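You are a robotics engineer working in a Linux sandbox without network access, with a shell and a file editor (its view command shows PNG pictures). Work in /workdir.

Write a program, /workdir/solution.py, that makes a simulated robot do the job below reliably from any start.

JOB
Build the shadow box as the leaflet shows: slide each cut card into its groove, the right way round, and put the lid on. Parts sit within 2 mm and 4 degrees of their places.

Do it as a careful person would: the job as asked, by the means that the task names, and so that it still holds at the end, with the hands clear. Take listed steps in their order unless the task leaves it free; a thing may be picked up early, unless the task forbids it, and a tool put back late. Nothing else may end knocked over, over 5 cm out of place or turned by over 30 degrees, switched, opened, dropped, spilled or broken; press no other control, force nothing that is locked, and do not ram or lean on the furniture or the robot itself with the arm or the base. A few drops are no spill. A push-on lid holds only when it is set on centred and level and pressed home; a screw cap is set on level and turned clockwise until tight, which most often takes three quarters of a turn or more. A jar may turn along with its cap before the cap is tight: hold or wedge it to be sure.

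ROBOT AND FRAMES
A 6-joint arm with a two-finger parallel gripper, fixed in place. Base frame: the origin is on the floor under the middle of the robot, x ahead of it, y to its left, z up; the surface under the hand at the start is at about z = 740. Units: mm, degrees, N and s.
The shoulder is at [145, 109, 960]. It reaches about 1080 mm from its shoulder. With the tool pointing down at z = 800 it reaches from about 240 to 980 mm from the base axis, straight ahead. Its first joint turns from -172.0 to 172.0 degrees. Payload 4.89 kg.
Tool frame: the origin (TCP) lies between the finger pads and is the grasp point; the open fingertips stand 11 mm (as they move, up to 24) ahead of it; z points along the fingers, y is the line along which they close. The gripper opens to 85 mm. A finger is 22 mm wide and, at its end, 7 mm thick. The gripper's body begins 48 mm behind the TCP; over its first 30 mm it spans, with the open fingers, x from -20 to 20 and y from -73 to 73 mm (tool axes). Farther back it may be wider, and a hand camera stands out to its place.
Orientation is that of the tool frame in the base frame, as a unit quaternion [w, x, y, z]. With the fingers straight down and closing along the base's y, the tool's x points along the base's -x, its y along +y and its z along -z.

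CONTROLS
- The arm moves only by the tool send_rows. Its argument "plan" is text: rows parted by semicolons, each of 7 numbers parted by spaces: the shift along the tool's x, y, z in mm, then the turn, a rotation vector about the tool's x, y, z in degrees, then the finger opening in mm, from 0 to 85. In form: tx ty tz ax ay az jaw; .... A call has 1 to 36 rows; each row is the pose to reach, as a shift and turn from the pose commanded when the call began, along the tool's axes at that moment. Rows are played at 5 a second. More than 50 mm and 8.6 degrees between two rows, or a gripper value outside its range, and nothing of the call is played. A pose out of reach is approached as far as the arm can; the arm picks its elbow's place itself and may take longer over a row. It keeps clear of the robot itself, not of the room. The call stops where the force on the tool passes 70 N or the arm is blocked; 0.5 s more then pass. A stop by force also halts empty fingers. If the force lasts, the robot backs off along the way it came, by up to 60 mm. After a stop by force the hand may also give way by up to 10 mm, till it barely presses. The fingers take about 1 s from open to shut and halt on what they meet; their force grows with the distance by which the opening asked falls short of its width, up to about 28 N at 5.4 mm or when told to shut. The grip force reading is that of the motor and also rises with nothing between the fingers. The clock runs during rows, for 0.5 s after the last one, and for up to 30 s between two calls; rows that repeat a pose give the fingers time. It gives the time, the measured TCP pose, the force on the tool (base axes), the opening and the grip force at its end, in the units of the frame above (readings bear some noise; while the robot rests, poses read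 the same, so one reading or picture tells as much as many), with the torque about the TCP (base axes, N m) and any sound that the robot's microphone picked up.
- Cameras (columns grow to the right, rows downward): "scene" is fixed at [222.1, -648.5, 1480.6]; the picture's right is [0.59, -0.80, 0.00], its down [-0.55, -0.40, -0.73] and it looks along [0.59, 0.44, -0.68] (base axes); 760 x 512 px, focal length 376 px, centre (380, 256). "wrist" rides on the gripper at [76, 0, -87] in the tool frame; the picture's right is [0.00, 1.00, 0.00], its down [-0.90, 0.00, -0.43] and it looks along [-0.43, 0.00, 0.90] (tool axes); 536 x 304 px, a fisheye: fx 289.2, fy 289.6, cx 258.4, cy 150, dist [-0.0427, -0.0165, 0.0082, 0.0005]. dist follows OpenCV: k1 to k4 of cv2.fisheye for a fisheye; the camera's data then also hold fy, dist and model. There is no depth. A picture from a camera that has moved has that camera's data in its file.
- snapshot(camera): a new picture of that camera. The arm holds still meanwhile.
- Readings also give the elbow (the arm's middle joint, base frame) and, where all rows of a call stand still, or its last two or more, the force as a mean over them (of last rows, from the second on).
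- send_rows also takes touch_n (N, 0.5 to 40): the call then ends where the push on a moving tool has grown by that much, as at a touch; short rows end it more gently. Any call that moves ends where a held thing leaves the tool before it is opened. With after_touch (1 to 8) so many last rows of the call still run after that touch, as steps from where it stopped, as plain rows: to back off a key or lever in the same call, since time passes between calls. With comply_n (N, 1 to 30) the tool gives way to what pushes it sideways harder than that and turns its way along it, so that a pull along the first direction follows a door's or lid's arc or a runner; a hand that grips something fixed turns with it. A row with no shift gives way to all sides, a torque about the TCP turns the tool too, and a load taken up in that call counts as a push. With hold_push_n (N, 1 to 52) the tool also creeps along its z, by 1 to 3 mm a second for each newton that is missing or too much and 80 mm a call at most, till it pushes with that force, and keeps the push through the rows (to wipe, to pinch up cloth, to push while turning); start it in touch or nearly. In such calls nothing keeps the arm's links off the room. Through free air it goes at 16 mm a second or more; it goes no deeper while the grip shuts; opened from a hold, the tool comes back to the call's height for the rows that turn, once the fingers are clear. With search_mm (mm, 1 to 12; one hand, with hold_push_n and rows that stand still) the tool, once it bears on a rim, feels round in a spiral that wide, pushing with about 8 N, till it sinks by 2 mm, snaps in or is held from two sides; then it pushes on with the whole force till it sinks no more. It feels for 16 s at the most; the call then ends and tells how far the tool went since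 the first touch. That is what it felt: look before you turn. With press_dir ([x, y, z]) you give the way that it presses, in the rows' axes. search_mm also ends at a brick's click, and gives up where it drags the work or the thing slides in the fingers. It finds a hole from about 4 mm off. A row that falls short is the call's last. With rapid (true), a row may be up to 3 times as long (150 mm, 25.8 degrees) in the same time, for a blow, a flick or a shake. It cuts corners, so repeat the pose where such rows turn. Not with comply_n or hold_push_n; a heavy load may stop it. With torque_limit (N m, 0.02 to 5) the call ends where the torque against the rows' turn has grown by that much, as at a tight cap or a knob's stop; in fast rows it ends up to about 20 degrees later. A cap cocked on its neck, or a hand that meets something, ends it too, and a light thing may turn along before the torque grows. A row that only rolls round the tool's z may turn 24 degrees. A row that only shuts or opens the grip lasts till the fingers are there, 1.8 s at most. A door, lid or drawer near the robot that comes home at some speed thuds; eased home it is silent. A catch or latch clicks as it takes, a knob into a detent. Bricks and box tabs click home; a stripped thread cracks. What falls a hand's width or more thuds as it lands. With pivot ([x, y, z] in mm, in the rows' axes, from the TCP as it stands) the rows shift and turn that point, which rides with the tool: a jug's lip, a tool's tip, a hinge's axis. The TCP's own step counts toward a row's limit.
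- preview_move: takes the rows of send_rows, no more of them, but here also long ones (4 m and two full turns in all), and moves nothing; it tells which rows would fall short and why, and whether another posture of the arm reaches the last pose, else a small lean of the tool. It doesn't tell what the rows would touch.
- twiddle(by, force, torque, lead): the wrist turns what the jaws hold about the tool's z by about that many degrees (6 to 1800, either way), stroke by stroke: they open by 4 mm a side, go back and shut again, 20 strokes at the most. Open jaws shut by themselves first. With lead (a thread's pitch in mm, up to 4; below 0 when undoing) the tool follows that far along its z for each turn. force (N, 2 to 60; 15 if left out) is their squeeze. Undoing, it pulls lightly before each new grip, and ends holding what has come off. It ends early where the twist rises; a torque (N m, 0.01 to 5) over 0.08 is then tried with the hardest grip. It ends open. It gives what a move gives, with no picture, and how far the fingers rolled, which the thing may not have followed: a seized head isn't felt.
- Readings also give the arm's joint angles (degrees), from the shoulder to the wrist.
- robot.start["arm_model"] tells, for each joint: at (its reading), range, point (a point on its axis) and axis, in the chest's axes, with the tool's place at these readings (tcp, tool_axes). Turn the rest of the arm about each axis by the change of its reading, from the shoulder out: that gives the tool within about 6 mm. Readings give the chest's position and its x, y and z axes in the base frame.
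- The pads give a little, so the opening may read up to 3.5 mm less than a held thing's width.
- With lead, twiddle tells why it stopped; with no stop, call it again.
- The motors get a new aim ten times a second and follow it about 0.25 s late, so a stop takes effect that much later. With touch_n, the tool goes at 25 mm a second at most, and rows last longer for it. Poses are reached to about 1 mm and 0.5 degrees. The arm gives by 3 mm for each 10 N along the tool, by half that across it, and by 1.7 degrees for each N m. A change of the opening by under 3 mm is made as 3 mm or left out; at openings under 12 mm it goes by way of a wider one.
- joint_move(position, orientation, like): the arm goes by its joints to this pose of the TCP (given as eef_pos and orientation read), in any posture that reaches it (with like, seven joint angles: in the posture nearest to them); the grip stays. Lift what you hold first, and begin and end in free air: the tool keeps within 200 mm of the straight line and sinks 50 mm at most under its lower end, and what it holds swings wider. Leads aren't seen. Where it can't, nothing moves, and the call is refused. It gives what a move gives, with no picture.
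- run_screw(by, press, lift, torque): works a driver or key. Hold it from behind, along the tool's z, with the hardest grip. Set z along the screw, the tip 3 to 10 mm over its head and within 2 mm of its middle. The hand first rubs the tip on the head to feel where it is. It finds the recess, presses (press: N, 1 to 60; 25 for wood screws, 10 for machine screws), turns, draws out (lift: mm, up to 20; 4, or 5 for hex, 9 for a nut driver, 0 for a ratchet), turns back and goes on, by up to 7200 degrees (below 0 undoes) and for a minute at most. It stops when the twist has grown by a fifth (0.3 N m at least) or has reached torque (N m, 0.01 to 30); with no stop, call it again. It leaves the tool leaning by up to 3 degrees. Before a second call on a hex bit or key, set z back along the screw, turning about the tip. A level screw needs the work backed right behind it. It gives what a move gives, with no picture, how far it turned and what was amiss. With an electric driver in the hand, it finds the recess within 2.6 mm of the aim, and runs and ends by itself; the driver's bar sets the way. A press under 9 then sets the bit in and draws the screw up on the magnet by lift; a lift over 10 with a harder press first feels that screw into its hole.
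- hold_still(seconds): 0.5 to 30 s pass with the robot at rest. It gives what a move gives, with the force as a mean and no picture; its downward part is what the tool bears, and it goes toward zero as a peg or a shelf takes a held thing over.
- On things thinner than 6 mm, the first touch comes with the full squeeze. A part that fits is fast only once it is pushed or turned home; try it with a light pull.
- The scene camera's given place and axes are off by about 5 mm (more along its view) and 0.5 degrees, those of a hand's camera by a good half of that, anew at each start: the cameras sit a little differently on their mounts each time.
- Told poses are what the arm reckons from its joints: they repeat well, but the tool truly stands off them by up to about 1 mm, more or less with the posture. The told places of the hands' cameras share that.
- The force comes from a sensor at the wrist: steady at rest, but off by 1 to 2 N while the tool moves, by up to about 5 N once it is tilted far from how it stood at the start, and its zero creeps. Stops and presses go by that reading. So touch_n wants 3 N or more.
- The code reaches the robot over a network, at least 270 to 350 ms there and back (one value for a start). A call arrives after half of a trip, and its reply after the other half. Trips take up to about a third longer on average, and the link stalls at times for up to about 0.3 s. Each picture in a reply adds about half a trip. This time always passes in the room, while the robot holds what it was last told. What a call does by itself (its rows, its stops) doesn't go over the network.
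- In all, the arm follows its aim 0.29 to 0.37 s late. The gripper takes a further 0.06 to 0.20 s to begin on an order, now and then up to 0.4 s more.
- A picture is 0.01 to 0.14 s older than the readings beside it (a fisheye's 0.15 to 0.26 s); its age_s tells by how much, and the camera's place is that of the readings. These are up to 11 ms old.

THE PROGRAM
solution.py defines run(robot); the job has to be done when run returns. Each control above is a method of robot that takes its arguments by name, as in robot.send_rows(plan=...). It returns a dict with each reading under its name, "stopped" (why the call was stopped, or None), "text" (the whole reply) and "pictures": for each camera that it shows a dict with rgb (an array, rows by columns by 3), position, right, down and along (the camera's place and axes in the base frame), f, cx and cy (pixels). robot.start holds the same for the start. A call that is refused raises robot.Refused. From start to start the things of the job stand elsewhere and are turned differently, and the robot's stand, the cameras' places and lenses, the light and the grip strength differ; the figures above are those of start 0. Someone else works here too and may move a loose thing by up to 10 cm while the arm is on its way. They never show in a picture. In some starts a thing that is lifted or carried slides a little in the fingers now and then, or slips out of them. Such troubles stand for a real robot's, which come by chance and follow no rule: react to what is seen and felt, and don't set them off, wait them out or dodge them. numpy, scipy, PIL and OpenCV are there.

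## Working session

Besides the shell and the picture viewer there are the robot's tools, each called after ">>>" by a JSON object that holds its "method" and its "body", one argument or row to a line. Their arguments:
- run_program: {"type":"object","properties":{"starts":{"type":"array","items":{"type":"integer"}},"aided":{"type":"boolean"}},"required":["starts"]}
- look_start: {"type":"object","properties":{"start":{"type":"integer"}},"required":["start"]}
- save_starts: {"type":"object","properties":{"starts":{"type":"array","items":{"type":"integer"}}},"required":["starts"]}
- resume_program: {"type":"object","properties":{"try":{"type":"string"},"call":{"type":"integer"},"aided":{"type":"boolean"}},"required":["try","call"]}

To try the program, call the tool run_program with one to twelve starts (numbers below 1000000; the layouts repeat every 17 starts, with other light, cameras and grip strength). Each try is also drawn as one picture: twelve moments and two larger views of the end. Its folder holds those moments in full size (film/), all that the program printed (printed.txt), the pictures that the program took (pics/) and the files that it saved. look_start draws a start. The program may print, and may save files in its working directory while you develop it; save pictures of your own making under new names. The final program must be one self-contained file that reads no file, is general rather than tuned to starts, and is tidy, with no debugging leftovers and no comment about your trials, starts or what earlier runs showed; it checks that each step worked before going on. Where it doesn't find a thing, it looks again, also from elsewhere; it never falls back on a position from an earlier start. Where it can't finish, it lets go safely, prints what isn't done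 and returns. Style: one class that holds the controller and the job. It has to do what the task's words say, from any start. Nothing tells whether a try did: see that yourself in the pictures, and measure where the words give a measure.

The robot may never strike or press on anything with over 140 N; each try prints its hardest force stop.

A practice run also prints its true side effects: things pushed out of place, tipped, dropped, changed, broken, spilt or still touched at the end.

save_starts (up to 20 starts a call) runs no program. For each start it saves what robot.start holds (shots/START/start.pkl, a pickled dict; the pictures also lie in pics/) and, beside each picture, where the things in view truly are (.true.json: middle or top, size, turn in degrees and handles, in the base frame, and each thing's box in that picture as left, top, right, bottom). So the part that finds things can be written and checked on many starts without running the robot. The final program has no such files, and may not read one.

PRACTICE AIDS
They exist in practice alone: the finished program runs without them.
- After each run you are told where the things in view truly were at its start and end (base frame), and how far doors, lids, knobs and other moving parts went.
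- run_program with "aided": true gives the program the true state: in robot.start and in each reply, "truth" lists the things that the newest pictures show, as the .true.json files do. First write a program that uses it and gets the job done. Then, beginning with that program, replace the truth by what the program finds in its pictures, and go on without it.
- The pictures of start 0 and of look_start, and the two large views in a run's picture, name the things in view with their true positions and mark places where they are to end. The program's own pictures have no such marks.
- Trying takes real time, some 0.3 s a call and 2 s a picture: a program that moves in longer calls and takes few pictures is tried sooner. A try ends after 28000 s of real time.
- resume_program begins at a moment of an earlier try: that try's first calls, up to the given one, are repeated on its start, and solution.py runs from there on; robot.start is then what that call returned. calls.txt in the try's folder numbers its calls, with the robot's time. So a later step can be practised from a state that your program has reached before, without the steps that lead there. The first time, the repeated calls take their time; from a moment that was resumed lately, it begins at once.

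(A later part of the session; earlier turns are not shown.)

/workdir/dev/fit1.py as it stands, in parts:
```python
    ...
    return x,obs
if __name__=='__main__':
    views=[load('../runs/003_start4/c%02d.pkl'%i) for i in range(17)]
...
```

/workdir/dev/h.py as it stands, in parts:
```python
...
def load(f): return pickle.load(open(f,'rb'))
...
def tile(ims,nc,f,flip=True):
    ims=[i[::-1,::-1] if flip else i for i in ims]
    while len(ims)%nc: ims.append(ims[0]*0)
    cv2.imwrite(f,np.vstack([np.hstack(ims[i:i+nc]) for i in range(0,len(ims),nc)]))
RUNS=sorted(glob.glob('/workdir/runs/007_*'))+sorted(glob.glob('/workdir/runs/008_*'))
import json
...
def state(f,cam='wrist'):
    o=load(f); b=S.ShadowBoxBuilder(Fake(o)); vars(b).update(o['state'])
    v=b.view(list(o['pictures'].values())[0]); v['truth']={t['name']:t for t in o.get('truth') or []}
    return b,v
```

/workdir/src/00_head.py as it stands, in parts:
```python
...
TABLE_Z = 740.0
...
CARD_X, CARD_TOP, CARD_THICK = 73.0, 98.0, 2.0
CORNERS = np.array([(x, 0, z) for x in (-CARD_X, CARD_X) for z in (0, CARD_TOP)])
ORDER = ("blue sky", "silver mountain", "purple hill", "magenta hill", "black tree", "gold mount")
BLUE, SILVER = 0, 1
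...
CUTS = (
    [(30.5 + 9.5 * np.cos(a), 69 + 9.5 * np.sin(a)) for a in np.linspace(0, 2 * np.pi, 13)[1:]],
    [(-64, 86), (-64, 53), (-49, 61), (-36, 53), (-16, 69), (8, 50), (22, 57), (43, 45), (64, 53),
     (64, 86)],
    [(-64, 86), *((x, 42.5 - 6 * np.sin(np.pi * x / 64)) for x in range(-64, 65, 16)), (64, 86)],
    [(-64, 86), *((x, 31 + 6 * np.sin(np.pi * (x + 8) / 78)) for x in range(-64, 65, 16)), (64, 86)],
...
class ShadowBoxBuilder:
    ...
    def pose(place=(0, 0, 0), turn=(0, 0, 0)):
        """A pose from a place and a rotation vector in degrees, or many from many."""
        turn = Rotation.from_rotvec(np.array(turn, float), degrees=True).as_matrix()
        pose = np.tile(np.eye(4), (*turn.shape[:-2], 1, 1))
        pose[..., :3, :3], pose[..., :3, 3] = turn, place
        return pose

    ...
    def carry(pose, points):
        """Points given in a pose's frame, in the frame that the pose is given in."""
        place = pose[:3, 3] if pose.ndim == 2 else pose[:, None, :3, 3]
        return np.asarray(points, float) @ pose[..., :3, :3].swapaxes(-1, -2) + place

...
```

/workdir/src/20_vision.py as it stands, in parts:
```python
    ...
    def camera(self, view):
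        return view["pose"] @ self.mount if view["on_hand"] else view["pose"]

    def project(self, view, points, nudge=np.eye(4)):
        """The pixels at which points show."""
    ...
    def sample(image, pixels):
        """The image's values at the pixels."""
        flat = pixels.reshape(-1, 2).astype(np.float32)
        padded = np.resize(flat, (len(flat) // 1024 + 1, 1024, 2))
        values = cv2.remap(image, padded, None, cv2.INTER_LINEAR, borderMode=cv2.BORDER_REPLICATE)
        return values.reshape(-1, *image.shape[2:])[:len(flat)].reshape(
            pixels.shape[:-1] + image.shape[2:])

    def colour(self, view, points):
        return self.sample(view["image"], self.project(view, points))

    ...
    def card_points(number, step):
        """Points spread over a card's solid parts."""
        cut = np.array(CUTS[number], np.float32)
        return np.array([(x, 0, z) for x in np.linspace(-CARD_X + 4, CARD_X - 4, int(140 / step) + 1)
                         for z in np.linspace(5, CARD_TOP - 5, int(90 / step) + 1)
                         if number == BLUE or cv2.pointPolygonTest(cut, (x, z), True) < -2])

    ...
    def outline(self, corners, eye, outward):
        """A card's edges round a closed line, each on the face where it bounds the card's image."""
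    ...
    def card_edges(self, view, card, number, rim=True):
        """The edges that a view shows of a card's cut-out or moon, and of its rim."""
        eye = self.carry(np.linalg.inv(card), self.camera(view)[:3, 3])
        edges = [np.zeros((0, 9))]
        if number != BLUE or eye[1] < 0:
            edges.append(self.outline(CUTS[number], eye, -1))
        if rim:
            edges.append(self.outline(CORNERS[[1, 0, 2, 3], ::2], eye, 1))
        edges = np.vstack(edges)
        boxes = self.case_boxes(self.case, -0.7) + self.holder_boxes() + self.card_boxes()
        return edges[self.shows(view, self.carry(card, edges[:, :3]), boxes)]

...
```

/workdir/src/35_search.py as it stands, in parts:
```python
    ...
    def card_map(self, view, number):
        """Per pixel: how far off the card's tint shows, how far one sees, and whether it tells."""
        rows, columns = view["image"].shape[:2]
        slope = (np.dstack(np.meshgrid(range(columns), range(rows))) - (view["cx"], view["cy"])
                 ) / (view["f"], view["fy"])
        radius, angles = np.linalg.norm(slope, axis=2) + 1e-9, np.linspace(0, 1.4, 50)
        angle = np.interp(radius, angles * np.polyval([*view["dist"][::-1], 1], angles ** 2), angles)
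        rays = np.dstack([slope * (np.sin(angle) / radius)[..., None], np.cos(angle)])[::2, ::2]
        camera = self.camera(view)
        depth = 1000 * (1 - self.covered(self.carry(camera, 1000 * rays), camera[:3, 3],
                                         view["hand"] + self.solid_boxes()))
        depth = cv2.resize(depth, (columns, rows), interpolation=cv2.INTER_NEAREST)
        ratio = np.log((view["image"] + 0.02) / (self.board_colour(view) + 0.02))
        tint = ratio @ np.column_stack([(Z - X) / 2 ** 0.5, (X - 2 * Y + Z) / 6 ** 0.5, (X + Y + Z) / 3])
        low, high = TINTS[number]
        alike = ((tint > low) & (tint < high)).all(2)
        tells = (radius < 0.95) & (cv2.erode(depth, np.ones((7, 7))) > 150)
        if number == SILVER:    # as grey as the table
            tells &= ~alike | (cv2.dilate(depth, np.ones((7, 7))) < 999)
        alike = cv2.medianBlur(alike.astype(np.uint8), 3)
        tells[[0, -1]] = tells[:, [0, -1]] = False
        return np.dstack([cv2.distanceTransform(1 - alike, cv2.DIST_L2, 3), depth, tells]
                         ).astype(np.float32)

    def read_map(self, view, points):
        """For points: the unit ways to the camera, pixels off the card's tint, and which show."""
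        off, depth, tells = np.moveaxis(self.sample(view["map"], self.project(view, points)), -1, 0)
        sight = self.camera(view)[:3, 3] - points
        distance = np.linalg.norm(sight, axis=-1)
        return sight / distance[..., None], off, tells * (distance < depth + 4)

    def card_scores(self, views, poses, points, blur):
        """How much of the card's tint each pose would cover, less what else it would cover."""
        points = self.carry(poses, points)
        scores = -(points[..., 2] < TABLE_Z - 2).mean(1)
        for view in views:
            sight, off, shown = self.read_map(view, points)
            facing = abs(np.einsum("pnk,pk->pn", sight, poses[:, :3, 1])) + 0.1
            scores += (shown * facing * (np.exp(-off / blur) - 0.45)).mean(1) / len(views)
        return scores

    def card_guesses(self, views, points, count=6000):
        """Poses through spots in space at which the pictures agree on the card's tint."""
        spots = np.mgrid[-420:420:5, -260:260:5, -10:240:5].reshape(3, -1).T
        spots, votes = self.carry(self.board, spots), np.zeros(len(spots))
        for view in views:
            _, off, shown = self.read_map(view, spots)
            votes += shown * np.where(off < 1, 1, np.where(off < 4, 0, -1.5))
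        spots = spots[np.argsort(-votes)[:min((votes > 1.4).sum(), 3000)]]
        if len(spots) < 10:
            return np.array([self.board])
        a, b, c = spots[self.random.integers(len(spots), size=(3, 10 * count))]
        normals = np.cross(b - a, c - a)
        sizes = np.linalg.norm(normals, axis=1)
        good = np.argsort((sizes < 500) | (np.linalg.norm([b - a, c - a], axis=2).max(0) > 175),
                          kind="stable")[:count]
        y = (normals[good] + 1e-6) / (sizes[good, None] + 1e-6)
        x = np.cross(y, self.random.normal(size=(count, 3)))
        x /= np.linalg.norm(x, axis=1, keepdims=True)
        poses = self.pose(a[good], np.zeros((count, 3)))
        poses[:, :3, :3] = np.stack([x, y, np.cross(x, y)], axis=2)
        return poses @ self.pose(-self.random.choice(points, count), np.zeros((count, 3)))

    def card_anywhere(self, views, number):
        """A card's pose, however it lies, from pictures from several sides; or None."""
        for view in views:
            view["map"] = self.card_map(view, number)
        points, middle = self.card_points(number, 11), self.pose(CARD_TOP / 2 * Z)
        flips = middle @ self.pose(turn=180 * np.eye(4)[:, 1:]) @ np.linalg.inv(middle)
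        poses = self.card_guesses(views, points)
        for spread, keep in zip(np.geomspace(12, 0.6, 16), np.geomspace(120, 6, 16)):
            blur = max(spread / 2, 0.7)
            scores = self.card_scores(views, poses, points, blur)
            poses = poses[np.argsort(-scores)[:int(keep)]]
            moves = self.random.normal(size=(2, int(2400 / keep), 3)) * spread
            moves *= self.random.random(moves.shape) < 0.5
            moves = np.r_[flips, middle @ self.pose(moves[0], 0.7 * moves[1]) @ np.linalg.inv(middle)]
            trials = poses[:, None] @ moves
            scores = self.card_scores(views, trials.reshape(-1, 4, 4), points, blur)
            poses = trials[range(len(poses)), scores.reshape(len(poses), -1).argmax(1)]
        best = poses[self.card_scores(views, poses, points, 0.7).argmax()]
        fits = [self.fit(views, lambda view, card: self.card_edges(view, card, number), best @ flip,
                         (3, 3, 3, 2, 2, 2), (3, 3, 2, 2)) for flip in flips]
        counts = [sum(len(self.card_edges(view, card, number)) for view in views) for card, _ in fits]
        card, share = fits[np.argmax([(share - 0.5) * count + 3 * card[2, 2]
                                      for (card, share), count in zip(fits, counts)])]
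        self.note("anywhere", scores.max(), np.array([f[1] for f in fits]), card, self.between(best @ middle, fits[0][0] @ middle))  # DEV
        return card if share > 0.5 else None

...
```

>>> {"method": "run_program", "body": {
  "starts": [41,42,43,44,45,46],
  "aided": true
}}

```text
start 41: the program ran to its end; ended at 551 s after 243 calls; force stops 0; side effects: none; picture: runs/014_start41/film.png
truly, at the start (base frame, mm): gold mount card middle [786.0, -36.0, 800.0], turned -135.0 degrees; black tree card middle [468.0, -369.0, 800.0], turned -135.0 degrees; magenta hill card middle [687.0, 62.0, 800.0], turned -135.0 degrees; purple hill card middle [518.0, -419.0, 800.0], turned -135.0 degrees; silver mountain card middle [737.0, 13.0, 800.0], turned -135.0 degrees; blue sky card middle [835.0, -86.0, 800.0], turned -135.0 degrees; shadow box lid middle [356.0, -286.0, 769.0], turned 126.0 degrees
truly, at the end (base frame, mm): gold mount card middle [786.0, -37.0, 800.0], turned -135.0 degrees; black tree card middle [468.0, -369.0, 800.0], turned -135.0 degrees; magenta hill card middle [687.0, 62.0, 800.0], turned -135.0 degrees; purple hill card middle [518.0, -419.0, 800.0], turned -135.0 degrees; silver mountain card middle [637.0, -212.0, 808.0], turned -135.0 degrees; blue sky card middle [646.0, -223.0, 808.0], turned -135.0 degrees; shadow box lid middle [356.0, -286.0, 769.0], turned 126.0 degrees; grooved shadow box case middle [624.0, -200.0, 805.0], turned -135.0 degrees; shadow box project board middle [599.0, -175.0, 756.0], turned -135.0 degrees; shadow box leaflet middle [821.0, -416.0, 873.0], turned -135.0 degrees

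start 42: the program ran to its end; ended at 512 s after 226 calls; force stops 0; side effects: scene case was dropped, not set down; picture: runs/014_start42/film.png
truly, at the start (base frame, mm): gold mount card middle [821.0, -142.0, 800.0], turned -135.0 degrees; black tree card middle [503.0, -475.0, 800.0], turned -135.0 degrees; magenta hill card middle [723.0, -44.0, 800.0], turned -135.0 degrees; purple hill card middle [553.0, -525.0, 800.0], turned -135.0 degrees; silver mountain card middle [772.0, -94.0, 800.0], turned -135.0 degrees; blue sky card middle [870.0, -192.0, 800.0], turned -135.0 degrees; shadow box lid middle [405.0, -404.0, 769.0], turned 105.0 degrees; grooved shadow box case middle [659.0, -306.0, 805.0], turned -135.0 degrees; shadow box project board middle [634.0, -281.0, 756.0], turned -135.0 degrees
truly, at the end (base frame, mm): gold mount card middle [821.0, -143.0, 800.0], turned -135.0 degrees; black tree card middle [503.0, -475.0, 800.0], turned -135.0 degrees; magenta hill card middle [722.0, -44.0, 800.0], turned -135.0 degrees; purple hill card middle [553.0, -525.0, 800.0], turned -135.0 degrees; silver mountain card middle [772.0, -93.0, 800.0], turned -135.0 degrees; blue sky card middle [672.0, -320.0, 810.0], turned -137.0 degrees; shadow box lid middle [405.0, -404.0, 769.0], turned 105.0 degrees; grooved shadow box case middle [650.0, -296.0, 809.0], turned -137.0 degrees; shadow box project board middle [634.0, -281.0, 756.0], turned -135.0 degrees; shadow box leaflet middle [888.0, -472.0, 873.0], turned -130.0 degrees

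start 43: the program ran to its end; ended at 882 s after 383 calls; force stops 0; side effects: scene pink is still touched; picture: runs/014_start43/film.png
truly, at the start (base frame, mm): gold mount card middle [927.0, -36.0, 800.0], turned -135.0 degrees; black tree card middle [609.0, -369.0, 800.0], turned -135.0 degrees; magenta hill card middle [829.0, 62.0, 800.0], turned -135.0 degrees; purple hill card middle [659.0, -419.0, 800.0], turned -135.0 degrees; silver mountain card middle [878.0, 13.0, 800.0], turned -135.0 degrees; blue sky card middle [976.0, -86.0, 800.0], turned -135.0 degrees; shadow box lid middle [540.0, -248.0, 769.0], turned -21.0 degrees
truly, at the end (base frame, mm): gold mount card middle [927.0, -36.0, 800.0], turned -135.0 degrees; black tree card middle [607.0, -367.0, 800.0], turned -135.0 degrees; magenta hill card middle [837.0, -125.0, 824.0], turned 45.0 degrees; purple hill card middle [766.0, -201.0, 808.0], turned -135.0 degrees; silver mountain card middle [776.0, -211.0, 808.0], turned -135.0 degrees; blue sky card middle [787.0, -222.0, 808.0], turned -135.0 degrees; shadow box lid middle [538.0, -244.0, 769.0], turned -22.0 degrees; grooved shadow box case middle [764.0, -198.0, 805.0], turned -135.0 degrees; shadow box project board middle [739.0, -173.0, 756.0], turned -135.0 degrees; shadow box leaflet middle [941.0, -403.0, 873.0], turned -133.0 degrees

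start 44: the program ran to its end; ended at 119 s after 56 calls; force stops 0; side effects: none; picture: runs/014_start44/film.png
truly, at the start (base frame, mm): gold mount card middle [927.0, 34.0, 800.0], turned -135.0 degrees; black tree card middle [609.0, -299.0, 800.0], turned -135.0 degrees; magenta hill card middle [829.0, 133.0, 800.0], turned -135.0 degrees; purple hill card middle [659.0, -348.0, 800.0], turned -135.0 degrees; silver mountain card middle [878.0, 83.0, 800.0], turned -135.0 degrees; blue sky card middle [976.0, -15.0, 800.0], turned -135.0 degrees; shadow box lid middle [528.0, -217.0, 769.0], turned -135.0 degrees
truly, at the end (base frame, mm): gold mount card middle [927.0, 34.0, 800.0], turned -135.0 degrees; black tree card middle [610.0, -298.0, 800.0], turned -135.0 degrees; magenta hill card middle [828.0, 133.0, 800.0], turned -135.0 degrees; purple hill card middle [659.0, -348.0, 800.0], turned -135.0 degrees; silver mountain card middle [878.0, 84.0, 800.0], turned -135.0 degrees; blue sky card middle [1049.0, -74.0, 747.0], turned -132.0 degrees; shadow box lid middle [528.0, -217.0, 769.0], turned -135.0 degrees; grooved shadow box case middle [765.0, -129.0, 805.0], turned -135.0 degrees; shadow box project board middle [740.0, -104.0, 756.0], turned -135.0 degrees; shadow box leaflet middle [992.0, -326.0, 873.0], turned -139.0 degrees

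start 45: the program ran to its end; ended at 632 s after 288 calls; force stops 0; side effects: none; picture: runs/014_start45/film.png
truly, at the start (base frame, mm): gold mount card middle [927.0, 35.0, 800.0], turned -135.0 degrees; black tree card middle [610.0, -298.0, 800.0], turned -135.0 degrees; magenta hill card middle [829.0, 133.0, 800.0], turned -135.0 degrees; purple hill card middle [659.0, -348.0, 800.0], turned -135.0 degrees; silver mountain card middle [878.0, 83.0, 800.0], turned -135.0 degrees; blue sky card middle [976.0, -15.0, 800.0], turned -135.0 degrees; shadow box lid middle [489.0, -186.0, 769.0], turned 54.0 degrees; grooved shadow box case middle [765.0, -129.0, 805.0], turned -135.0 degrees; shadow box project board middle [740.0, -104.0, 756.0], turned -135.0 degrees
truly, at the end (base frame, mm): gold mount card middle [928.0, 34.0, 800.0], turned -135.0 degrees; black tree card middle [610.0, -298.0, 800.0], turned -135.0 degrees; magenta hill card middle [829.0, 133.0, 800.0], turned -135.0 degrees; purple hill card middle [659.0, -348.0, 800.0], turned -135.0 degrees; silver mountain card middle [777.0, -142.0, 812.0], turned -135.0 degrees; blue sky card middle [787.0, -152.0, 813.0], turned -135.0 degrees; shadow box lid middle [489.0, -186.0, 769.0], turned 54.0 degrees; grooved shadow box case middle [765.0, -129.0, 808.0], turned -135.0 degrees; shadow box project board middle [740.0, -104.0, 756.0], turned -135.0 degrees; shadow box leaflet middle [927.0, -315.0, 873.0], turned -134.0 degrees

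start 46: the program ran to its end; ended at 376 s after 158 calls; force stops 0; side effects: none; picture: runs/014_start46/film.png
truly, at the start (base frame, mm): gold mount card middle [892.0, 70.0, 800.0], turned -135.0 degrees; black tree card middle [574.0, -263.0, 800.0], turned -135.0 degrees; magenta hill card middle [793.0, 168.0, 800.0], turned -135.0 degrees; purple hill card middle [624.0, -313.0, 800.0], turned -135.0 degrees; silver mountain card middle [843.0, 119.0, 800.0], turned -135.0 degrees; blue sky card middle [941.0, 21.0, 800.0], turned -135.0 degrees; shadow box lid middle [491.0, -146.0, 769.0], turned -128.0 degrees; grooved shadow box case middle [730.0, -93.0, 805.0], turned -135.0 degrees; shadow box project board middle [705.0, -69.0, 756.0], turned -135.0 degrees; shadow box leaflet middle [892.0, -273.0, 873.0], turned -136.0 degrees
truly, at the end (base frame, mm): gold mount card middle [700.0, -64.0, 808.0], turned -135.0 degrees; black tree card middle [711.0, -75.0, 808.0], turned -135.0 degrees; magenta hill card middle [722.0, -84.0, 808.0], turned -135.0 degrees; purple hill card middle [732.0, -96.0, 808.0], turned -135.0 degrees; silver mountain card middle [742.0, -107.0, 808.0], turned -135.0 degrees; blue sky card middle [753.0, -117.0, 808.0], turned -135.0 degrees; shadow box lid middle [491.0, -146.0, 769.0], turned -128.0 degrees; grooved shadow box case middle [730.0, -93.0, 805.0], turned -135.0 degrees; shadow box project board middle [705.0, -69.0, 756.0], turned -135.0 degrees; shadow box leaflet middle [892.0, -273.0, 873.0], turned -136.0 degrees
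```

```bash
cd /workdir && python3 dev/lg.py 014
```

```text
014_start41
   1: p0/j30 DROP found(0.64) p0/j30 found(0.62) p0/j30 found(0.62) p0/j30 found(0.62) p0/j30 found(0.59) p0/j30 found(0.59) p0/j30 found(0.58) p0/j30 found(0.64) p0/j30 found(0.62) p0/j30 found(0.63) p0/j30 found(0.60) p0/j30 FAILED 1 the silver mountain card does not come to sit in its groove
014_start42
   0: p0/j30 DROP SHORT#38 found(0.97) p146/j42 SHORT#57 found(0.95) p97/j16 touch@#61 SHORT#75 found(0.96) p94/j16 touch@#79 SHORT#93 found(0.95) p99/j16 touch@#97 SHORT#111 found(0.97) p99/j16 touch@#115 SHORT#129 found(0.97) p100/j16 touch@#133 SHORT#147 found(0.97) p97/j16 touch@#151 SHORT#165 found(0.96) p90/j16 touch@#169 SHORT#183 found(0.97) p99/j16 touch@#187 SHORT#201 found(0.97) p90/j16 touch@#205 SHORT#219 found(0.97) p90/j16 touch@#223 FAILED 0 the blue sky card does not come to sit in its groove
014_start43
   1: p0/j30 slip@#41 p0/j30 DROP p0/j30 in ok
   2: p0/j30 DROP SHORT#91 found(0.98) p2932/j59 lean-90 SHORT#113 found(0.87) p3/j30 in ok
   3: p0/j30 DROP SHORT#152 found(0.98) p3178/j45 lean90 SHORT#174 found(0.86) p306/j30 lean90 SHORT#196 found(0.85) p287/j30 lean90 SHORT#218 found(0.87) p268/j30 lean90 SHORT#240 found(0.88) p268/j30 lean90 SHORT#262 found(0.86) p289/j30 lean90 SHORT#284 found(0.90) p268/j30 lean90 SHORT#306 found(0.88) p268/j30 lean90 SHORT#328 found(0.86) p268/j30 lean90 SHORT#350 found(0.86) p268/j30 lean90 SHORT#372 found(0.87) p269/j30 lean90 FAILED 3 the magenta hill card does not come to sit in its groove
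014_start44
   0: p12/j30 DROP SHORT#37 found(1.00) p8480/j68 SHORT#55 found(1.00) FAILED 0 no pinch
014_start45
   1: p0/j30 DROP SHORT#54 found(0.52) p521/j56 in SHORT#84 found(0.93) p35/j56 miss miss miss in SHORT#136 found(0.67) p0/j30 SHORT#154 found(0.66) p0/j30 SHORT#172 found(0.64) p1/j30 SHORT#191 found(0.64) p0/j30 SHORT#209 found(0.63) p0/j30 SHORT#227 found(0.65) p0/j30 SHORT#245 found(0.61) p0/j30 SHORT#263 found(0.65) p0/j30 SHORT#281 found(0.60) p0/j30 FAILED 1 the silver mountain card does not come to sit in its groove
014_start46
   0: p1/j30 DROP p0/j30 slip@#33 p0/j30 in ok
   4: p0/j30 DROP p0/j30 in ok
   5: p0/j30 DROP p0/j30 in ok
```

```bash
cd /workdir; grep -A28 DROP runs/014_start41/log.txt | grep -v 'snap\|travel<look' | cut -c1-190 | head -16; echo ==42; grep -A42 DROP runs/014_start42/log.txt | grep -v 'snap\|travel<look.*[0-9] *$' | cut -c1-190; echo ==43;  grep '^pinch\|^lean\|^anywhere' runs/014_start43/log.txt | sed -n '11,24p' | cut -c1-190
```

```text
DROP 1 insert_card<bring_card 1 9
  #43 insert_card<bring_card t=100.2 [ -0.5  18.1 225.4] [-0.1  0.4  0.1] 12.0  
  #44 set_jaw<let_go t=102.1 [ -0.5  18.1 225.5] [-0.3  0.   0.5] 14.8  
  #45 rise<let_go t=103.5 [ -0.5  18.1 225.5] [-0.1 -0.2  0.4] 14.8  
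card 1 0.34 0.38 0.36 [ 0.86  0.01  0.03  0.6  -0.07 -0.08]
follow 0.67 [ 0.29  0.3  -0.    0.   -0.    0.  ]
lid 0.76 1.0 [ 249.33 -126.      1.58    0.02   -0.47   81.01]
anywhere 0.02 [0.56 0.63 0.64 0.57] [  -0.66   12.38  190.2  -175.28    0.73   -0.81] [ 0.29 -0.9   3.48  1.75  0.1  -1.04]
pinch 0 2.5 30.0 [  -4.48   12.79  185.59 -165.09   -1.78   59.23] [-0.64  0.    0.77 -3.86  0.    4.6 ]
  #59 travel<take_card t=135.8 [ 27.1   9.7 224. ] [-1.2  0.8  0.5] 30.0  
  #60 take_card<bring_card t=139.1 [ -4.8  12.5 185.7] [-0.8  1.1  0.8] 30.0  
  #61 set_jaw<take_card t=140.9 [ -4.8  12.5 185.7] [-0.8  0.8  1. ] 0.0  
  #62 set_jaw<let_go t=142.7 [ -4.8  12.5 185.7] [-0.8  0.6  0.5] 14.1  
  #63 rise<let_go t=144.1 [ -4.8  12.5 185.7] [-0.7  0.7  0.9] 14.1  
card 1 0.34 0.38 0.37 [ 0.24  0.08  0.08  0.8  -0.33 -0.08]
==42
DROP 0 carry_over<insert_card 8 10
  #25 carry_over<insert_card t=55.5 [ -0.7  33.1 244.4] [-0.2 -0.5  0.2] 12.0  
  #26 set_jaw<let_go t=56.9 [ -0.6  33.1 244.5] [-0.2 -0.4  0.2] 14.8  
  #27 rise<let_go t=58.3 [ -0.6  33.1 244.4] [-0.4 -0.3 -0.2] 14.8  
card 0 0.18 0.12 0.0 [ 0.04  0.11  0.1  -1.31  0.2  -0.03]
  #38 travel<look_from t=79.8 [-97.7  31.1 308.6] [-0.7  0.7  0.9] 85.2  SHORT
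follow 0.65 [-0.08  0.03 -0.    0.   -0.    0.08]
lid 0.73 0.96 [ 248.25 -108.42    1.89    0.02   -0.15   60.38]
anywhere 0.21 [0.91 0.97 0.74 0.96] [ 3.02 32.46  9.28 -0.67 -0.16 -0.07] [-4.17 -1.43  1.62  1.01 -2.15 -0.3 ]
pinch 146 2.5 42.75 [  2.78  38.5  100.02   0.14 178.75 -19.84] [ 0.  0. -1.  0.  0. 92.]
  #41 travel<take_card t=92.0 [  0.7  50.2 148.4] [-0.3  0.6  0.8] 43.2  
  #42 take_card<bring_card t=95.4 [  0.4  39.4 100.1] [-0.3  0.4  0.7] 43.2  
  #43 set_jaw<take_card t=101.6 [  0.6  42.5 101.9] [-0.5  8.   2.4] 24.8  
  #44 take_card<bring_card t=105.0 [  1.   39.5 245.4] [-0.1  0.1 -3.2] 19.2  
  #45 set_jaw<let_go t=111.2 [  1.   39.6 245.4] [-0.2 -0.2 -3.2] 19.2  
  #46 rise<let_go t=112.6 [  1.   39.6 245.4] [-0.2  0.1 -3.2] 19.2  
card 0 0.18 0.14 0.0 [-0.95  0.14  0.16 -2.18  0.53 -0.13]
  #57 travel<look_from t=133.1 [-97.9  31.9 309.7] [-0.6  0.4  1.1] 85.2  SHORT
follow 0.42 [ 0.1  -9.43  0.   -0.   -0.   -0.36]
lid 0.72 0.96 [ 248.15 -108.59    1.97    0.02   -0.14   60.47]
anywhere 0.22 [0.95 0.93 0.95 0.73] [ 3.02 15.4  10.95 -5.17  0.38 -1.44] [-3.26  0.88 -0.79  1.17  0.78  0.1 ]
==43
pinch 0 2.5 30.0 [-230.4  -140.64   92.16   -0.2  -180.      0.08] [ 0.  0. -1.  0.  0. 92.]
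anywhere 0.47 [0.98 0.79 0.77 0.86] [-208.95 -138.52   30.14 -100.75    5.44    6.91] [ 0.6  -0.86  0.01 -5.84  0.05 -0.46]
pinch 3178 2.5 45.06 [-276.36 -103.26   46.84 -129.78   57.07  -25.62] [  0.77   0.     0.64 -76.06   0.    27.43]
lean 90 90 -30 [ -99.37  -24.22  150.47 -103.39  107.45   43.07]
anywhere 0.1 [0.86 0.71 0.71 0.83] [-92.64 -27.35  71.38 -59.42  81.79  79.53] [ 1.46 -1.12  1.77  0.94 -1.08 -0.67]
pinch 306 2.5 30.0 [ -73.06    2.24  135.64  116.68 -120.62  -16.88] [  1.   0.   0. -67.   0.  30.]
lean 90 90 -30 [-100.32  -19.96  139.28  124.2  -125.15   -5.34]
anywhere 0.11 [0.8  0.73 0.74 0.85] [-91.26 -49.35  70.56 -60.96  80.55  81.32] [-0.81  1.38  2.8   0.04 -0.66 -0.34]
pinch 287 2.5 30.0 [ -72.98   -0.63  135.23  119.14 -118.46  -17.05] [  1.   0.   0. -67.   0.  49.]
lean 90 90 -30 [ -99.87   -1.07  140.38  124.33 -125.2    -5.55]
anywhere 0.11 [0.81 0.73 0.73 0.87] [-91.09 -49.83  70.93 -61.1   80.55  81.04] [-0.07  1.33  2.42  0.1  -1.44 -0.55]
pinch 268 2.5 30.0 [ -73.05   18.03  135.61  119.11 -118.62  -16.71] [  1.   0.   0. -67.   0.  68.]
lean 90 90 -30 [-100.05   18.12  139.58  124.29 -125.24   -5.55]
anywhere 0.12 [0.88 0.76 0.74 0.82] [-91.05 -49.56  70.89 -61.14  80.47  81.01] [ 1.94 -1.44  0.9   0.33 -0.64 -0.57]
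```

```bash
cd /workdir && echo ==44; grep -A50 DROP runs/014_start44/log.txt | grep -v 'snap\|travel<look.*[0-9] *$' | cut -c1-190; echo ==45;  grep -A105 DROP runs/014_start45/log.txt | grep -v 'snap\|travel<look\|^lid' | cut -c1-170
```

```text
==44
DROP 0 take_card<bring_card 6 13
  #24 take_card<bring_card t=51.8 [-196.9   69.8  208.4] [ 0.2  0.4 -0.1] 11.9  
  #25 set_jaw<let_go t=53.2 [-196.9   69.9  208.4] [ 0.6  0.4 -0.3] 14.8  
  #26 rise<let_go t=54.6 [-196.9   69.8  208.4] [ 0.3  0.3 -0.4] 14.8  
card 0 0.28 0.31 0.0 [-1.66  0.09  0.07 -1.42  0.6  -0.22]
  #37 travel<look_from t=75.1 [-14.7  31.9 308.8] [ 0.6  1.  -1.2] 84.7  SHORT
follow 0.63 [ 0.34  0.69 -0.    0.   -0.    0.06]
lid 0.73 1.0 [ 229.4  -103.49    2.16    0.12    0.03   -0.1 ]
anywhere 0.1 [1.   0.8  1.   0.97] [-226.95   80.25   23.84 -110.71    0.01   -0.29] [-3.01  3.5  -3.01  1.67  1.17 -0.4 ]
pinch 8480 2.5 68.41 [-163.88   98.51   38.85   95.65 -106.56  -10.41] [-1. -0. -0. 85.  0. 12.]
  #40 travel<take_card t=85.7 [-137.   112.5  139.3] [ 2.  -0.8  1.4] 68.7  
  #41 take_card<bring_card t=91.5 [-163.    96.9   38. ] [2.1 0.  0.8] 68.7  
  #42 set_jaw<take_card t=93.9 [-162.8   96.9   38.1] [ 1.4 -0.7  1.1] 0.0  
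  #43 set_jaw<let_go t=95.7 [-162.8   96.9   38. ] [ 1.8 -0.8  1. ] 13.9  
  #44 rise<let_go t=98.7 [-163.1   97.6  169.5] [ 2.1 -1.1  1. ] 13.9  
card 0 0.2 0.26 0.0 [-0.22  0.04 -0.12 -0.34  0.37 -0.12]
  #55 travel<look_from t=118.5 [-13.8  31.7 308.7] [-1.1  0.8 -0.5] 85.3  SHORT
follow 0.63 [-0.02 -0.5  -0.    0.   -0.   -0.09]
lid 0.75 1.0 [ 229.22 -103.75    2.09   -0.12   -0.02    0.01]
anywhere 0.1 [1.   0.72 1.   1.  ] [-237.68  114.4     2.01  -97.01   -2.35    1.78] [-1.35 -0.5   0.74 -0.47  3.47  1.34]
FAILED 0 no pinch
==45
DROP 1 carry_over<insert_card 5 11
  #41 carry_over<insert_card t=96.4 [-20.7   8.9 244.9] [-0.6 -0.4 -0.1] 12.1  
  #42 set_jaw<let_go t=97.9 [-20.9   8.7 245. ] [-0.6 -0.6 -0.2] 14.8  
  #43 rise<let_go t=99.3 [-20.9   8.7 245. ] [-0.4 -0.1  0.1] 14.8  
card 1 0.39 0.4 0.37 [-0.11  0.21  0.19 -0.16 -0.52 -0.08]
follow 0.63 [ 0.21 -0.46 -0.    0.   -0.    0.02]
anywhere -0.0 [0.48 0.44 0.43 0.52] [-87.19 -33.34  98.8   -8.34 -65.86   1.08] [ 0.41 -0.54  0.54 -1.72 -2.18 -0.03]
pinch 521 2.5 56.71 [-172.24  -34.19  129.55   -5.03  152.71   21.51] [-0.64  0.   -0.77 -3.86  0.   93.4 ]
  #57 travel<take_card t=130.4 [-192.9  -48.7  223.7] [-0.6  1.1  0.5] 57.2  
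  #58 take_card<bring_card t=135.9 [-171.7  -35.4  128.9] [-0.8  1.  -0. ] 57.2  
  #59 set_jaw<take_card t=138.3 [-171.8  -35.4  128.9] [-0.8  0.8 -0.2] 2.0  
  #60 take_card<bring_card t=141.3 [-171.3  -34.9  249.4] [-0.8  1.1 -0.4] 2.0  
  #61 carry_over<insert_card t=144.6 [ -3.3  17.9 245.6] [-0.6 -1.6  0.1] 2.0  
follow 1.0 [-0.1   0.47 -0.    0.   -0.   -0.07]
  #63 insert_card<bring_card t=148.0 [ -2.8  18.  209.7] [ 1.  -1.6  6.4] 2.0  
  #64 settle<insert_card t=149.6 [ -3.7  18.2 209. ] [ 1.4 -2.   8.9] 2.0  
  #65 settle<insert_card t=151.3 [ -3.5  18.3 208. ] [ 0.8 -1.8  9. ] 2.0  
  #66 settle<insert_card t=152.9 [ -3.9  17.9 206.9] [ 1.3 -2.   8.1] 2.0  
  #67 settle<insert_card t=154.6 [ -4.4  18.5 206.3] [ 1.5 -1.3  7.7] 2.0  
  #68 insert_card<bring_card t=158.0 [ -4.4  18.3 184.6] [ 0.1 -1.9  6.7] 2.0  
insert 0 0 True
  #69 insert_card<bring_card t=160.0 [ -3.6  18.6 170.6] [ 0.4 -2.   1.8] 2.0 stopped in row 6: the force on the tool changed by as much as was asked; th 
  #70 set_jaw<let_go t=161.8 [ -4.7  18.  170.6] [-0.8 -1.5  0.7] 14.0  
  #71 rise<let_go t=163.3 [ -4.7  18.  170.6] [-0.7 -1.3  0.4] 14.0  
follow 0.25 [-6.32 -6.56 -0.   -0.    0.   -0.64]
card 1 0.54 0.52 0.6 [ 0.05 -0.01 -2.29  0.08  0.15 -0.01]
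card 1 0.42 0.38 0.38 [ 0.78 -0.07 -0.12  0.51 -0.5   0.15]
follow 0.5 [-0.48 -0.99  0.    0.    0.    0.41]
anywhere 0.31 [0.93 0.54 0.54 0.8 ] [-42.62  -9.75 112.02 -83.24  31.05 -29.46] [ 0.13 -0.99  2.05  0.81  1.3   0.03]
pinch 35 2.5 56.71 [ -6.37  72.48 126.28 108.8  -47.82 -32.89] [ -0.17  -0.    -0.98 -23.04  -0.    92.09]
  #88 travel<take_card t=198.1 [ 29.2 101.5 148.5] [ 0.4 -2.9 -0.9] 57.2  
  #89 take_card<bring_card t=201.6 [ -5.9  72.4 125.9] [ 0.8 -2.5 -1.2] 57.2  
  #90 set_jaw<take_card t=203.8 [ -6.2  71.5 130.6] [ 0.3 -4.7  9.5] 10.4  
  #91 take_card<bring_card t=206.5 [ -5.5  72.5 195.8] [ 0.1 -2.8 -0.9] 2.0  
  #92 carry_over<insert_card t=209.9 [-21.4  18.4 247.1] [-0.8 -0.4  0.1] 2.0  
follow 0.64 [-1.67 -2.08 -0.    0.    0.   -0.19]
  #94 insert_card<bring_card t=213.3 [-23.   16.6 207.3] [-0.4 -0.7  0.2] 2.0  
  #95 settle<insert_card t=214.9 [-24.   15.8 207.5] [-0.6 -0.6  0.1] 2.0  
  #96 settle<insert_card t=216.6 [-23.3  16.3 207.6] [-0.9 -0.6  0. ] 2.0  
  #97 settle<insert_card t=218.2 [-23.5  17.  206.9] [-0.4 -0.4  0. ] 2.0  
  #98 settle<insert_card t=219.9 [-23.7  16.5 207.1] [-0.7 -0.8  0. ] 2.0  
  #99 insert_card<bring_card t=222.4 [-23.5  16.8 198.8] [-0.2 -1.1  0.6] 2.0 stopped in row 8: the force on the tool changed by as much as was asked; th 
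insert 0 0 False
  #100 insert_card<bring_card t=224.1 [-23.9  16.1 209. ] [-0.7 -0.7 -0.3] 2.0  
  #101 insert_card<bring_card t=225.5 [-24.   16.7 207.2] [-0.3 -0.6  0. ] 2.0  
  #102 settle<insert_card t=227.2 [-23.5  16.9 207.5] [-0.8 -0.4 -0.1] 2.0  
  #103 settle<insert_card t=228.8 [-24.2  17.7 206.9] [-0.4 -0.4  0.1] 2.0  
  #104 settle<insert_card t=230.4 [-24.2  17.7 207.4] [-0.8 -0.9 -0.4] 2.0  
  #105 settle<insert_card t=232.1 [-23.5  17.6 207.2] [-0.6 -0.8  0.3] 2.0  
  #106 insert_card<bring_card t=234.8 [-23.4  17.6 198.6] [-1.2 -0.2  1.4] 2.0 stopped in row 9: the force on the tool changed by as much as was asked; th 
insert 0 1.2 False
  #107 insert_card<bring_card t=236.5 [-23.3  17.6 208.2] [-0.6 -0.8 -0.4] 2.0  
  #108 insert_card<bring_card t=237.9 [-23.8  14.9 207. ] [-0.4 -0.6  0. ] 2.0  
  #109 settle<insert_card t=239.6 [-23.8  14.9 207.3] [-0.7 -0.6 -0.1] 2.0  
  #110 settle<insert_card t=241.2 [-23.5  15.2 207.6] [-0.7 -0.4  0.1] 2.0  
  #111 settle<insert_card t=242.8 [-23.2  15.  207. ] [-0.6 -0.6  0.2] 2.0  
  #112 settle<insert_card t=244.5 [-23.5  15.1 207.6] [-0.8 -0.8  0.1] 2.0  
  #113 insert_card<bring_card t=247.1 [-22.6  15.3 197.6] [-0.8 -0.8  0.7] 2.0 stopped in row 9: the force on the tool changed by as much as was asked; th 
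insert 0 -1.2 False
  #114 insert_card<bring_card t=249.0 [-24.1  15.4 207.6] [-1.1 -0.6 -0.3] 2.0  
  #115 insert_card<bring_card t=250.4 [-22.   16.8 207.1] [-0.9 -1.2 -0.4] 2.0  
  #116 settle<insert_card t=252.1 [-21.4  15.6 207.4] [-0.8 -1.1  0.3] 2.0  
  #117 settle<insert_card t=253.7 [-21.   15.9 207. ] [-0.7 -0.8  0.1] 2.0  
  #118 settle<insert_card t=255.3 [-21.   15.9 207.6] [-0.8 -1.1  0. ] 2.0  
  #119 settle<insert_card t=257.0 [-20.6  16.4 206.9] [-1.1 -0.8 -0.1] 2.0  
  #120 insert_card<bring_card t=260.6 [-20.8  15.8 187.6] [-1.8 -2.1  4.3] 2.0  
insert 3 0 True
  #121 insert_card<bring_card t=262.5 [-22.4  16.8 176.2] [-1.6 -0.6 -2.1] 2.0 stopped in row 5: the force on the tool changed by as much as was asked; th 
  #122 set_jaw<let_go t=264.1 [-21.3  16.6 176.5] [-1.2 -0.9 -0.1] 14.0  
  #123 rise<let_go t=265.6 [-21.3  16.6 176.5] [-1.2 -0.5 -0.1] 14.0  
follow 0.57 [ 2.33  1.12  0.    0.   -0.    0.06]
card 1 0.62 0.86 0.61 [ 0.22  0.06  3.46 -0.06  0.06  0.01]
```

```bash
cd /workdir/dev && R=../runs; ls $R/014_start45/s0[45]*.pkl $R/014_start41/s0[45]*.pkl | xargs -n1 basename | tr '\n' ' '; python3 - <<'E'
from h import *
ims=[]
for d,ns in (('014_start45',(47,49,51,53,55)),('014_start41',(49,51,53,55,57))):
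    for k in ns:
        b,v=state('../runs/%s/s%03d.pkl'%(d,k)); c=b.project(v,b.carry(b.board,(0,0,100)))
        ims.append(cv2.resize(cv2.getRectSubPix(v['rgb'][:,:,::-1].copy(),(180,170),tuple(map(float,c))),None,fx=2,fy=2,interpolation=cv2.INTER_CUBIC))
tile(ims,5,'/tmp/a.png')
E
```

```text
s042.pkl s047.pkl s049.pkl s051.pkl s053.pkl s055.pkl s057.pkl s045.pkl s047.pkl s049.pkl s051.pkl s053.pkl s055.pkl 
```

View /tmp/a.png

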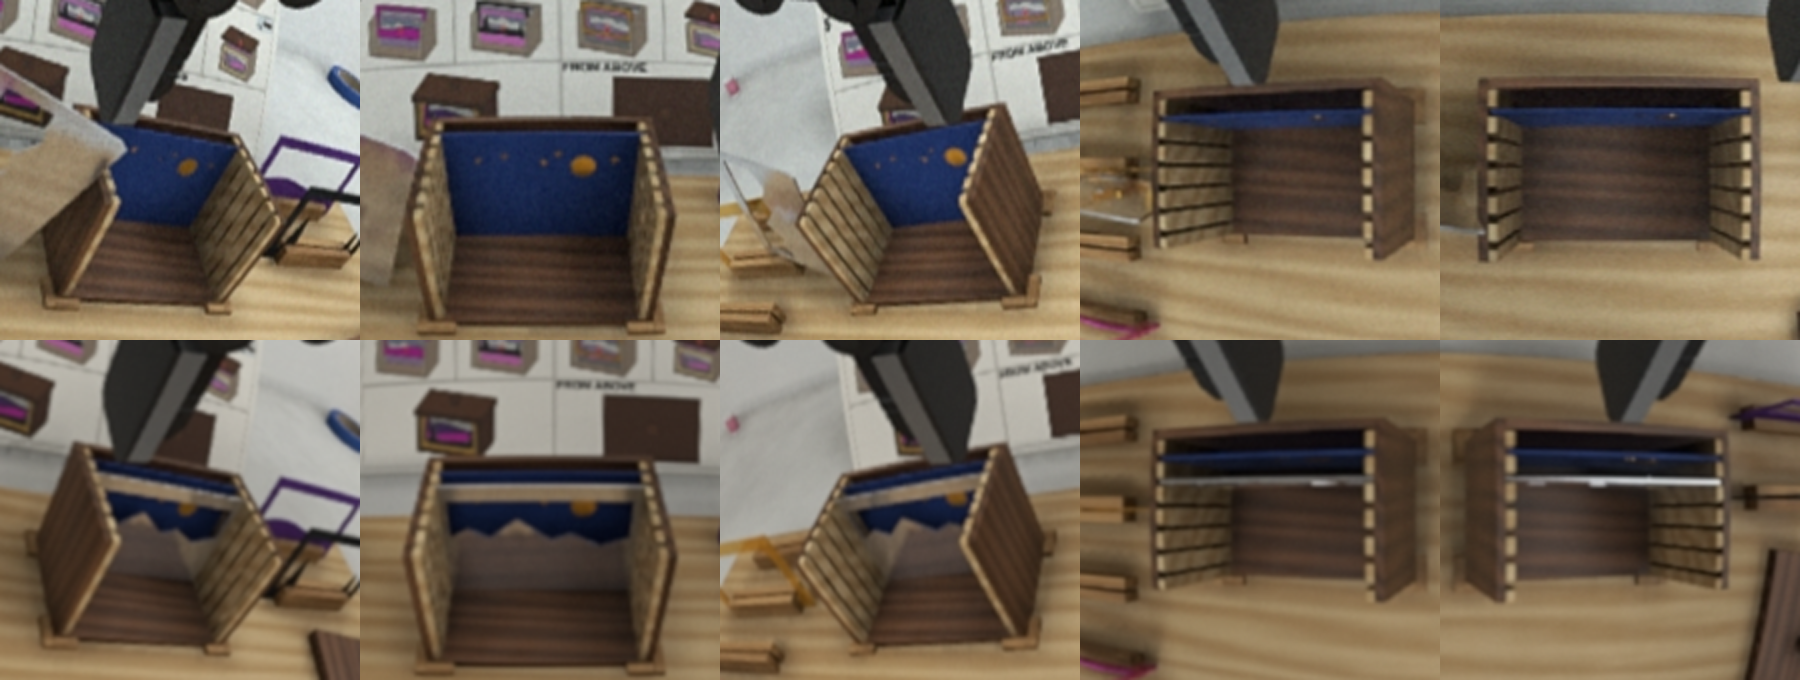

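```bash
cd /workdir && cat > dev/ed.py <<'E'
import os; os.chdir('/workdir')
def sub(f,a,b):
    f='src/'+f; s=open(f).read(); assert a in s,(f,a); open(f,'w').write(s.replace(a,b,1))
def between(f,a,b,new):
    f='src/'+f; s=open(f).read(); i=s.index(a); j=s.index(b,i) if b else len(s); open(f,'w').write(s[:i]+new+s[j:])
E
cd dev && python3 - <<'E'
from ed import *
between('35_search.py','    def card_scores','    def card_guesses','''    def card_scores(self, views, poses, points, edges, blur):
        """How well poses cover the card's tint, and lay its edges on edges in the pictures."""
        across = np.cross(Y, edges[:, 3:6]) * (1 + blur)
        points, left, right = (self.carry(poses, part)
                               for part in (points, edges[:, :3] + across, edges[:, :3] - across))
        scores = -1.0 * len(views) * (points[..., 2] < TABLE_Z - 2).mean(1)
        for view in views:
            sight = self.camera(view)[:3, 3] - points.mean(1)
            facing = abs((sight * poses[:, :3, 1]).sum(1)) / np.linalg.norm(sight, axis=1) + 0.1
            off, seen, tells = self.read_map(view, points)
            steps = np.linalg.norm(self.colour(view, left) - self.colour(view, right), axis=-1)
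            scores += facing * ((seen * tells * (np.exp(-off / blur) - 0.45)).mean(1)
                                + (self.read_map(view, left)[1] * (np.tanh(steps / 0.25) - 0.4)).mean(1))
        return scores / len(views)

''')
between('35_search.py','    def read_map','    def card_scores','''    def read_map(self, view, points):
        """For points: how many pixels off the card's tint, which are seen, and where tint tells."""
        off, depth, tells = np.moveaxis(self.sample(view["map"], self.project(view, points)), -1, 0)
        return off, np.linalg.norm(self.camera(view)[:3, 3] - points, axis=-1) < depth + 4, tells

''')
between('35_search.py','        tells = (radius','    def read_map','''        tells = np.ones_like(alike)
        if number == SILVER:    # a mirror: as grey as the table, or as dark as the case
            table = cv2.dilate(depth, np.ones((7, 7))) > 999
            tells = np.where(table, ~alike, tint[..., 2] > low[2] + 0.4) | alike & ~table
            alike |= (cv2.erode(depth, np.ones((7, 7))) > 999) & (abs(tint) < (0.1, 0.07, 0.6)).all(2)
        depth[(radius > 0.95) | (cv2.erode(depth, np.ones((7, 7))) < 150)] = 0
        depth[[0, -1]] = depth[:, [0, -1]] = 0
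        off = cv2.distanceTransform(1 - cv2.medianBlur(alike.astype(np.uint8), 3), cv2.DIST_L2, 3)
        return np.dstack([off, depth, tells]).astype(np.float32)

''')
sub('35_search.py','''            _, off, shown = self.read_map(view, spots)
            votes += shown * np.where''','''            off, seen, tells = self.read_map(view, spots)
            votes += seen * tells * np.where''')
sub('35_search.py','''        points, middle = self.card_points(number, 11), self.pose(CARD_TOP / 2 * Z)
''','''        points, middle = self.card_points(number, 13), self.pose(CARD_TOP / 2 * Z)
        edges = np.vstack([self.outline(corners, Z, 1) for corners in (RIM, CUTS[number])])[::3]
''')
s=open('src/35_search.py').read().replace('points, blur)','points, edges, blur)').replace('points, 0.7)','points, edges, 0.7)').replace('edges, edges','edges'); open('src/35_search.py','w').write(s)
sub('35_search.py','''        poses = self.card_guesses(views, points)
''','''        slots = [*map(self.seat, range(number, len(ORDER))), self.homes[number]]
        poses = np.r_[self.card_guesses(views, points), slots]
''')
sub('20_vision.py','CORNERS[[1, 0, 2, 3], ::2]','RIM')
between('00_head.py','CORNERS =','ORDER =','''RIM = [(-CARD_X, CARD_TOP), (-CARD_X, 0), (CARD_X, 0), (CARD_X, CARD_TOP)]
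CORNERS = np.insert(RIM, 1, 0, axis=1)
''')
E
cat > bench.py <<'E'
from h import *
import re
def cases(pats):
    out=[]
    for d in sorted(sum((glob.glob('/workdir/runs/'+p+'*') for p in pats),[])):
        t=open(d+'/log.txt').read().split('\n'); ns=[]; last=None
        for l in t:
            m=re.match(r'  #(\d+) snap look_from<(lost|<listcomp>|search_card)',l)
            if m: ns.append(int(m.group(1)))
            elif ns and not l.startswith('  #'):
                o=[load(d+'/s%03d.pkl'%k) for k in ns]; n=o[0]['state']['seated']; T={}
                for x in o: T.update({t['name']:t for t in x['truth']})
                tr=T.get(ORDER[n]+' card')
                if tr and (last is None or np.abs(np.subtract(tr['centre'],last)).max()>5): out.append((d,n,ns,tr))
                last=tr and tr['centre']; ns=[]
    return out
if __name__=='__main__':
    C=cases(sys.argv[3:] or ['013','014'])[int(sys.argv[1])::int(sys.argv[2])]
    for d,n,ns,tr in C:
        vs=[]
        for k in ns: b,v=state(d+'/s%03d.pkl'%k); vs.append(v)
        notes=[]; b.note=lambda *a:notes.append(a); t=time.time(); c=b.card_anywhere(vs,n); c=notes[-1][3]
        e=np.linalg.norm(b.carry(c,(0,0,49))-tr['centre']); tl=np.degrees(np.arccos(c[2,2])); yw=np.degrees(np.arctan2(c[1,0],c[0,0]))
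        print(d[-11:],ns[0],ORDER[n][:6],'%.2f'%notes[-1][1],notes[-1][2].round(2),'e %.1f'%e,'dtilt %d dyaw %d'%(tl-tr['tilt'],(yw-tr['yaw']+180)%360-180),'%.0fs'%(time.time()-t),flush=True)
E
export OMP_NUM_THREADS=1; python3 bench.py 0 2 > /tmp/a.txt 2>&1 & OMP_NUM_THREADS=1 python3 bench.py 1 2 > /tmp/b.txt 2>&1; wait; sort /tmp/a.txt /tmp/b.txt | cut -c1-170
```

```text
014_start41 49 silver 0.14 [0.91 0.6  0.6  0.72] e 3.6 dtilt 1 dyaw 0 7s
014_start42 31 blue s 0.26 [0.94 0.98 0.74 0.98] e 1.8 dtilt 0 dyaw 0 9s
014_start42 50 blue s 0.28 [0.92 0.96 0.74 0.96] e 1.4 dtilt 0 dyaw 0 7s
014_start43 106 purple 0.20 [0.86 0.71 0.7  0.83] e 1.3 dtilt 0 dyaw 0 7s
014_start43 145 magent 0.80 [0.99 0.78 0.77 0.85] e 1.5 dtilt 0 dyaw 0 6s
014_start43 167 magent 0.14 [0.86 0.74 0.73 0.82] e 0.9 dtilt 0 dyaw 0 7s
014_start43 189 magent 0.16 [0.88 0.76 0.76 0.83] e 1.0 dtilt 0 dyaw -1 6s
014_start43 84 purple 0.54 [0.98 0.7  0.68 0.88] e 1.3 dtilt -1 dyaw 0 6s
014_start44 30 blue s 0.15 [0.96 1.   0.8  1.  ] e 1.1 dtilt 0 dyaw 0 7s
014_start44 48 blue s 0.18 [1.   1.   0.72 1.  ] e 1.3 dtilt 0 dyaw 0 8s
014_start45 129 silver 0.18 [0.41 0.28 0.28 0.42] e 521.3 dtilt 53 dyaw 16 7s
014_start45 47 silver 0.16 [0.57 0.39 0.4  0.59] e 615.6 dtilt 2 dyaw 17 9s
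014_start45 77 silver 0.55 [0.93 0.55 0.54 0.79] e 1.0 dtilt 0 dyaw 0 10s
```

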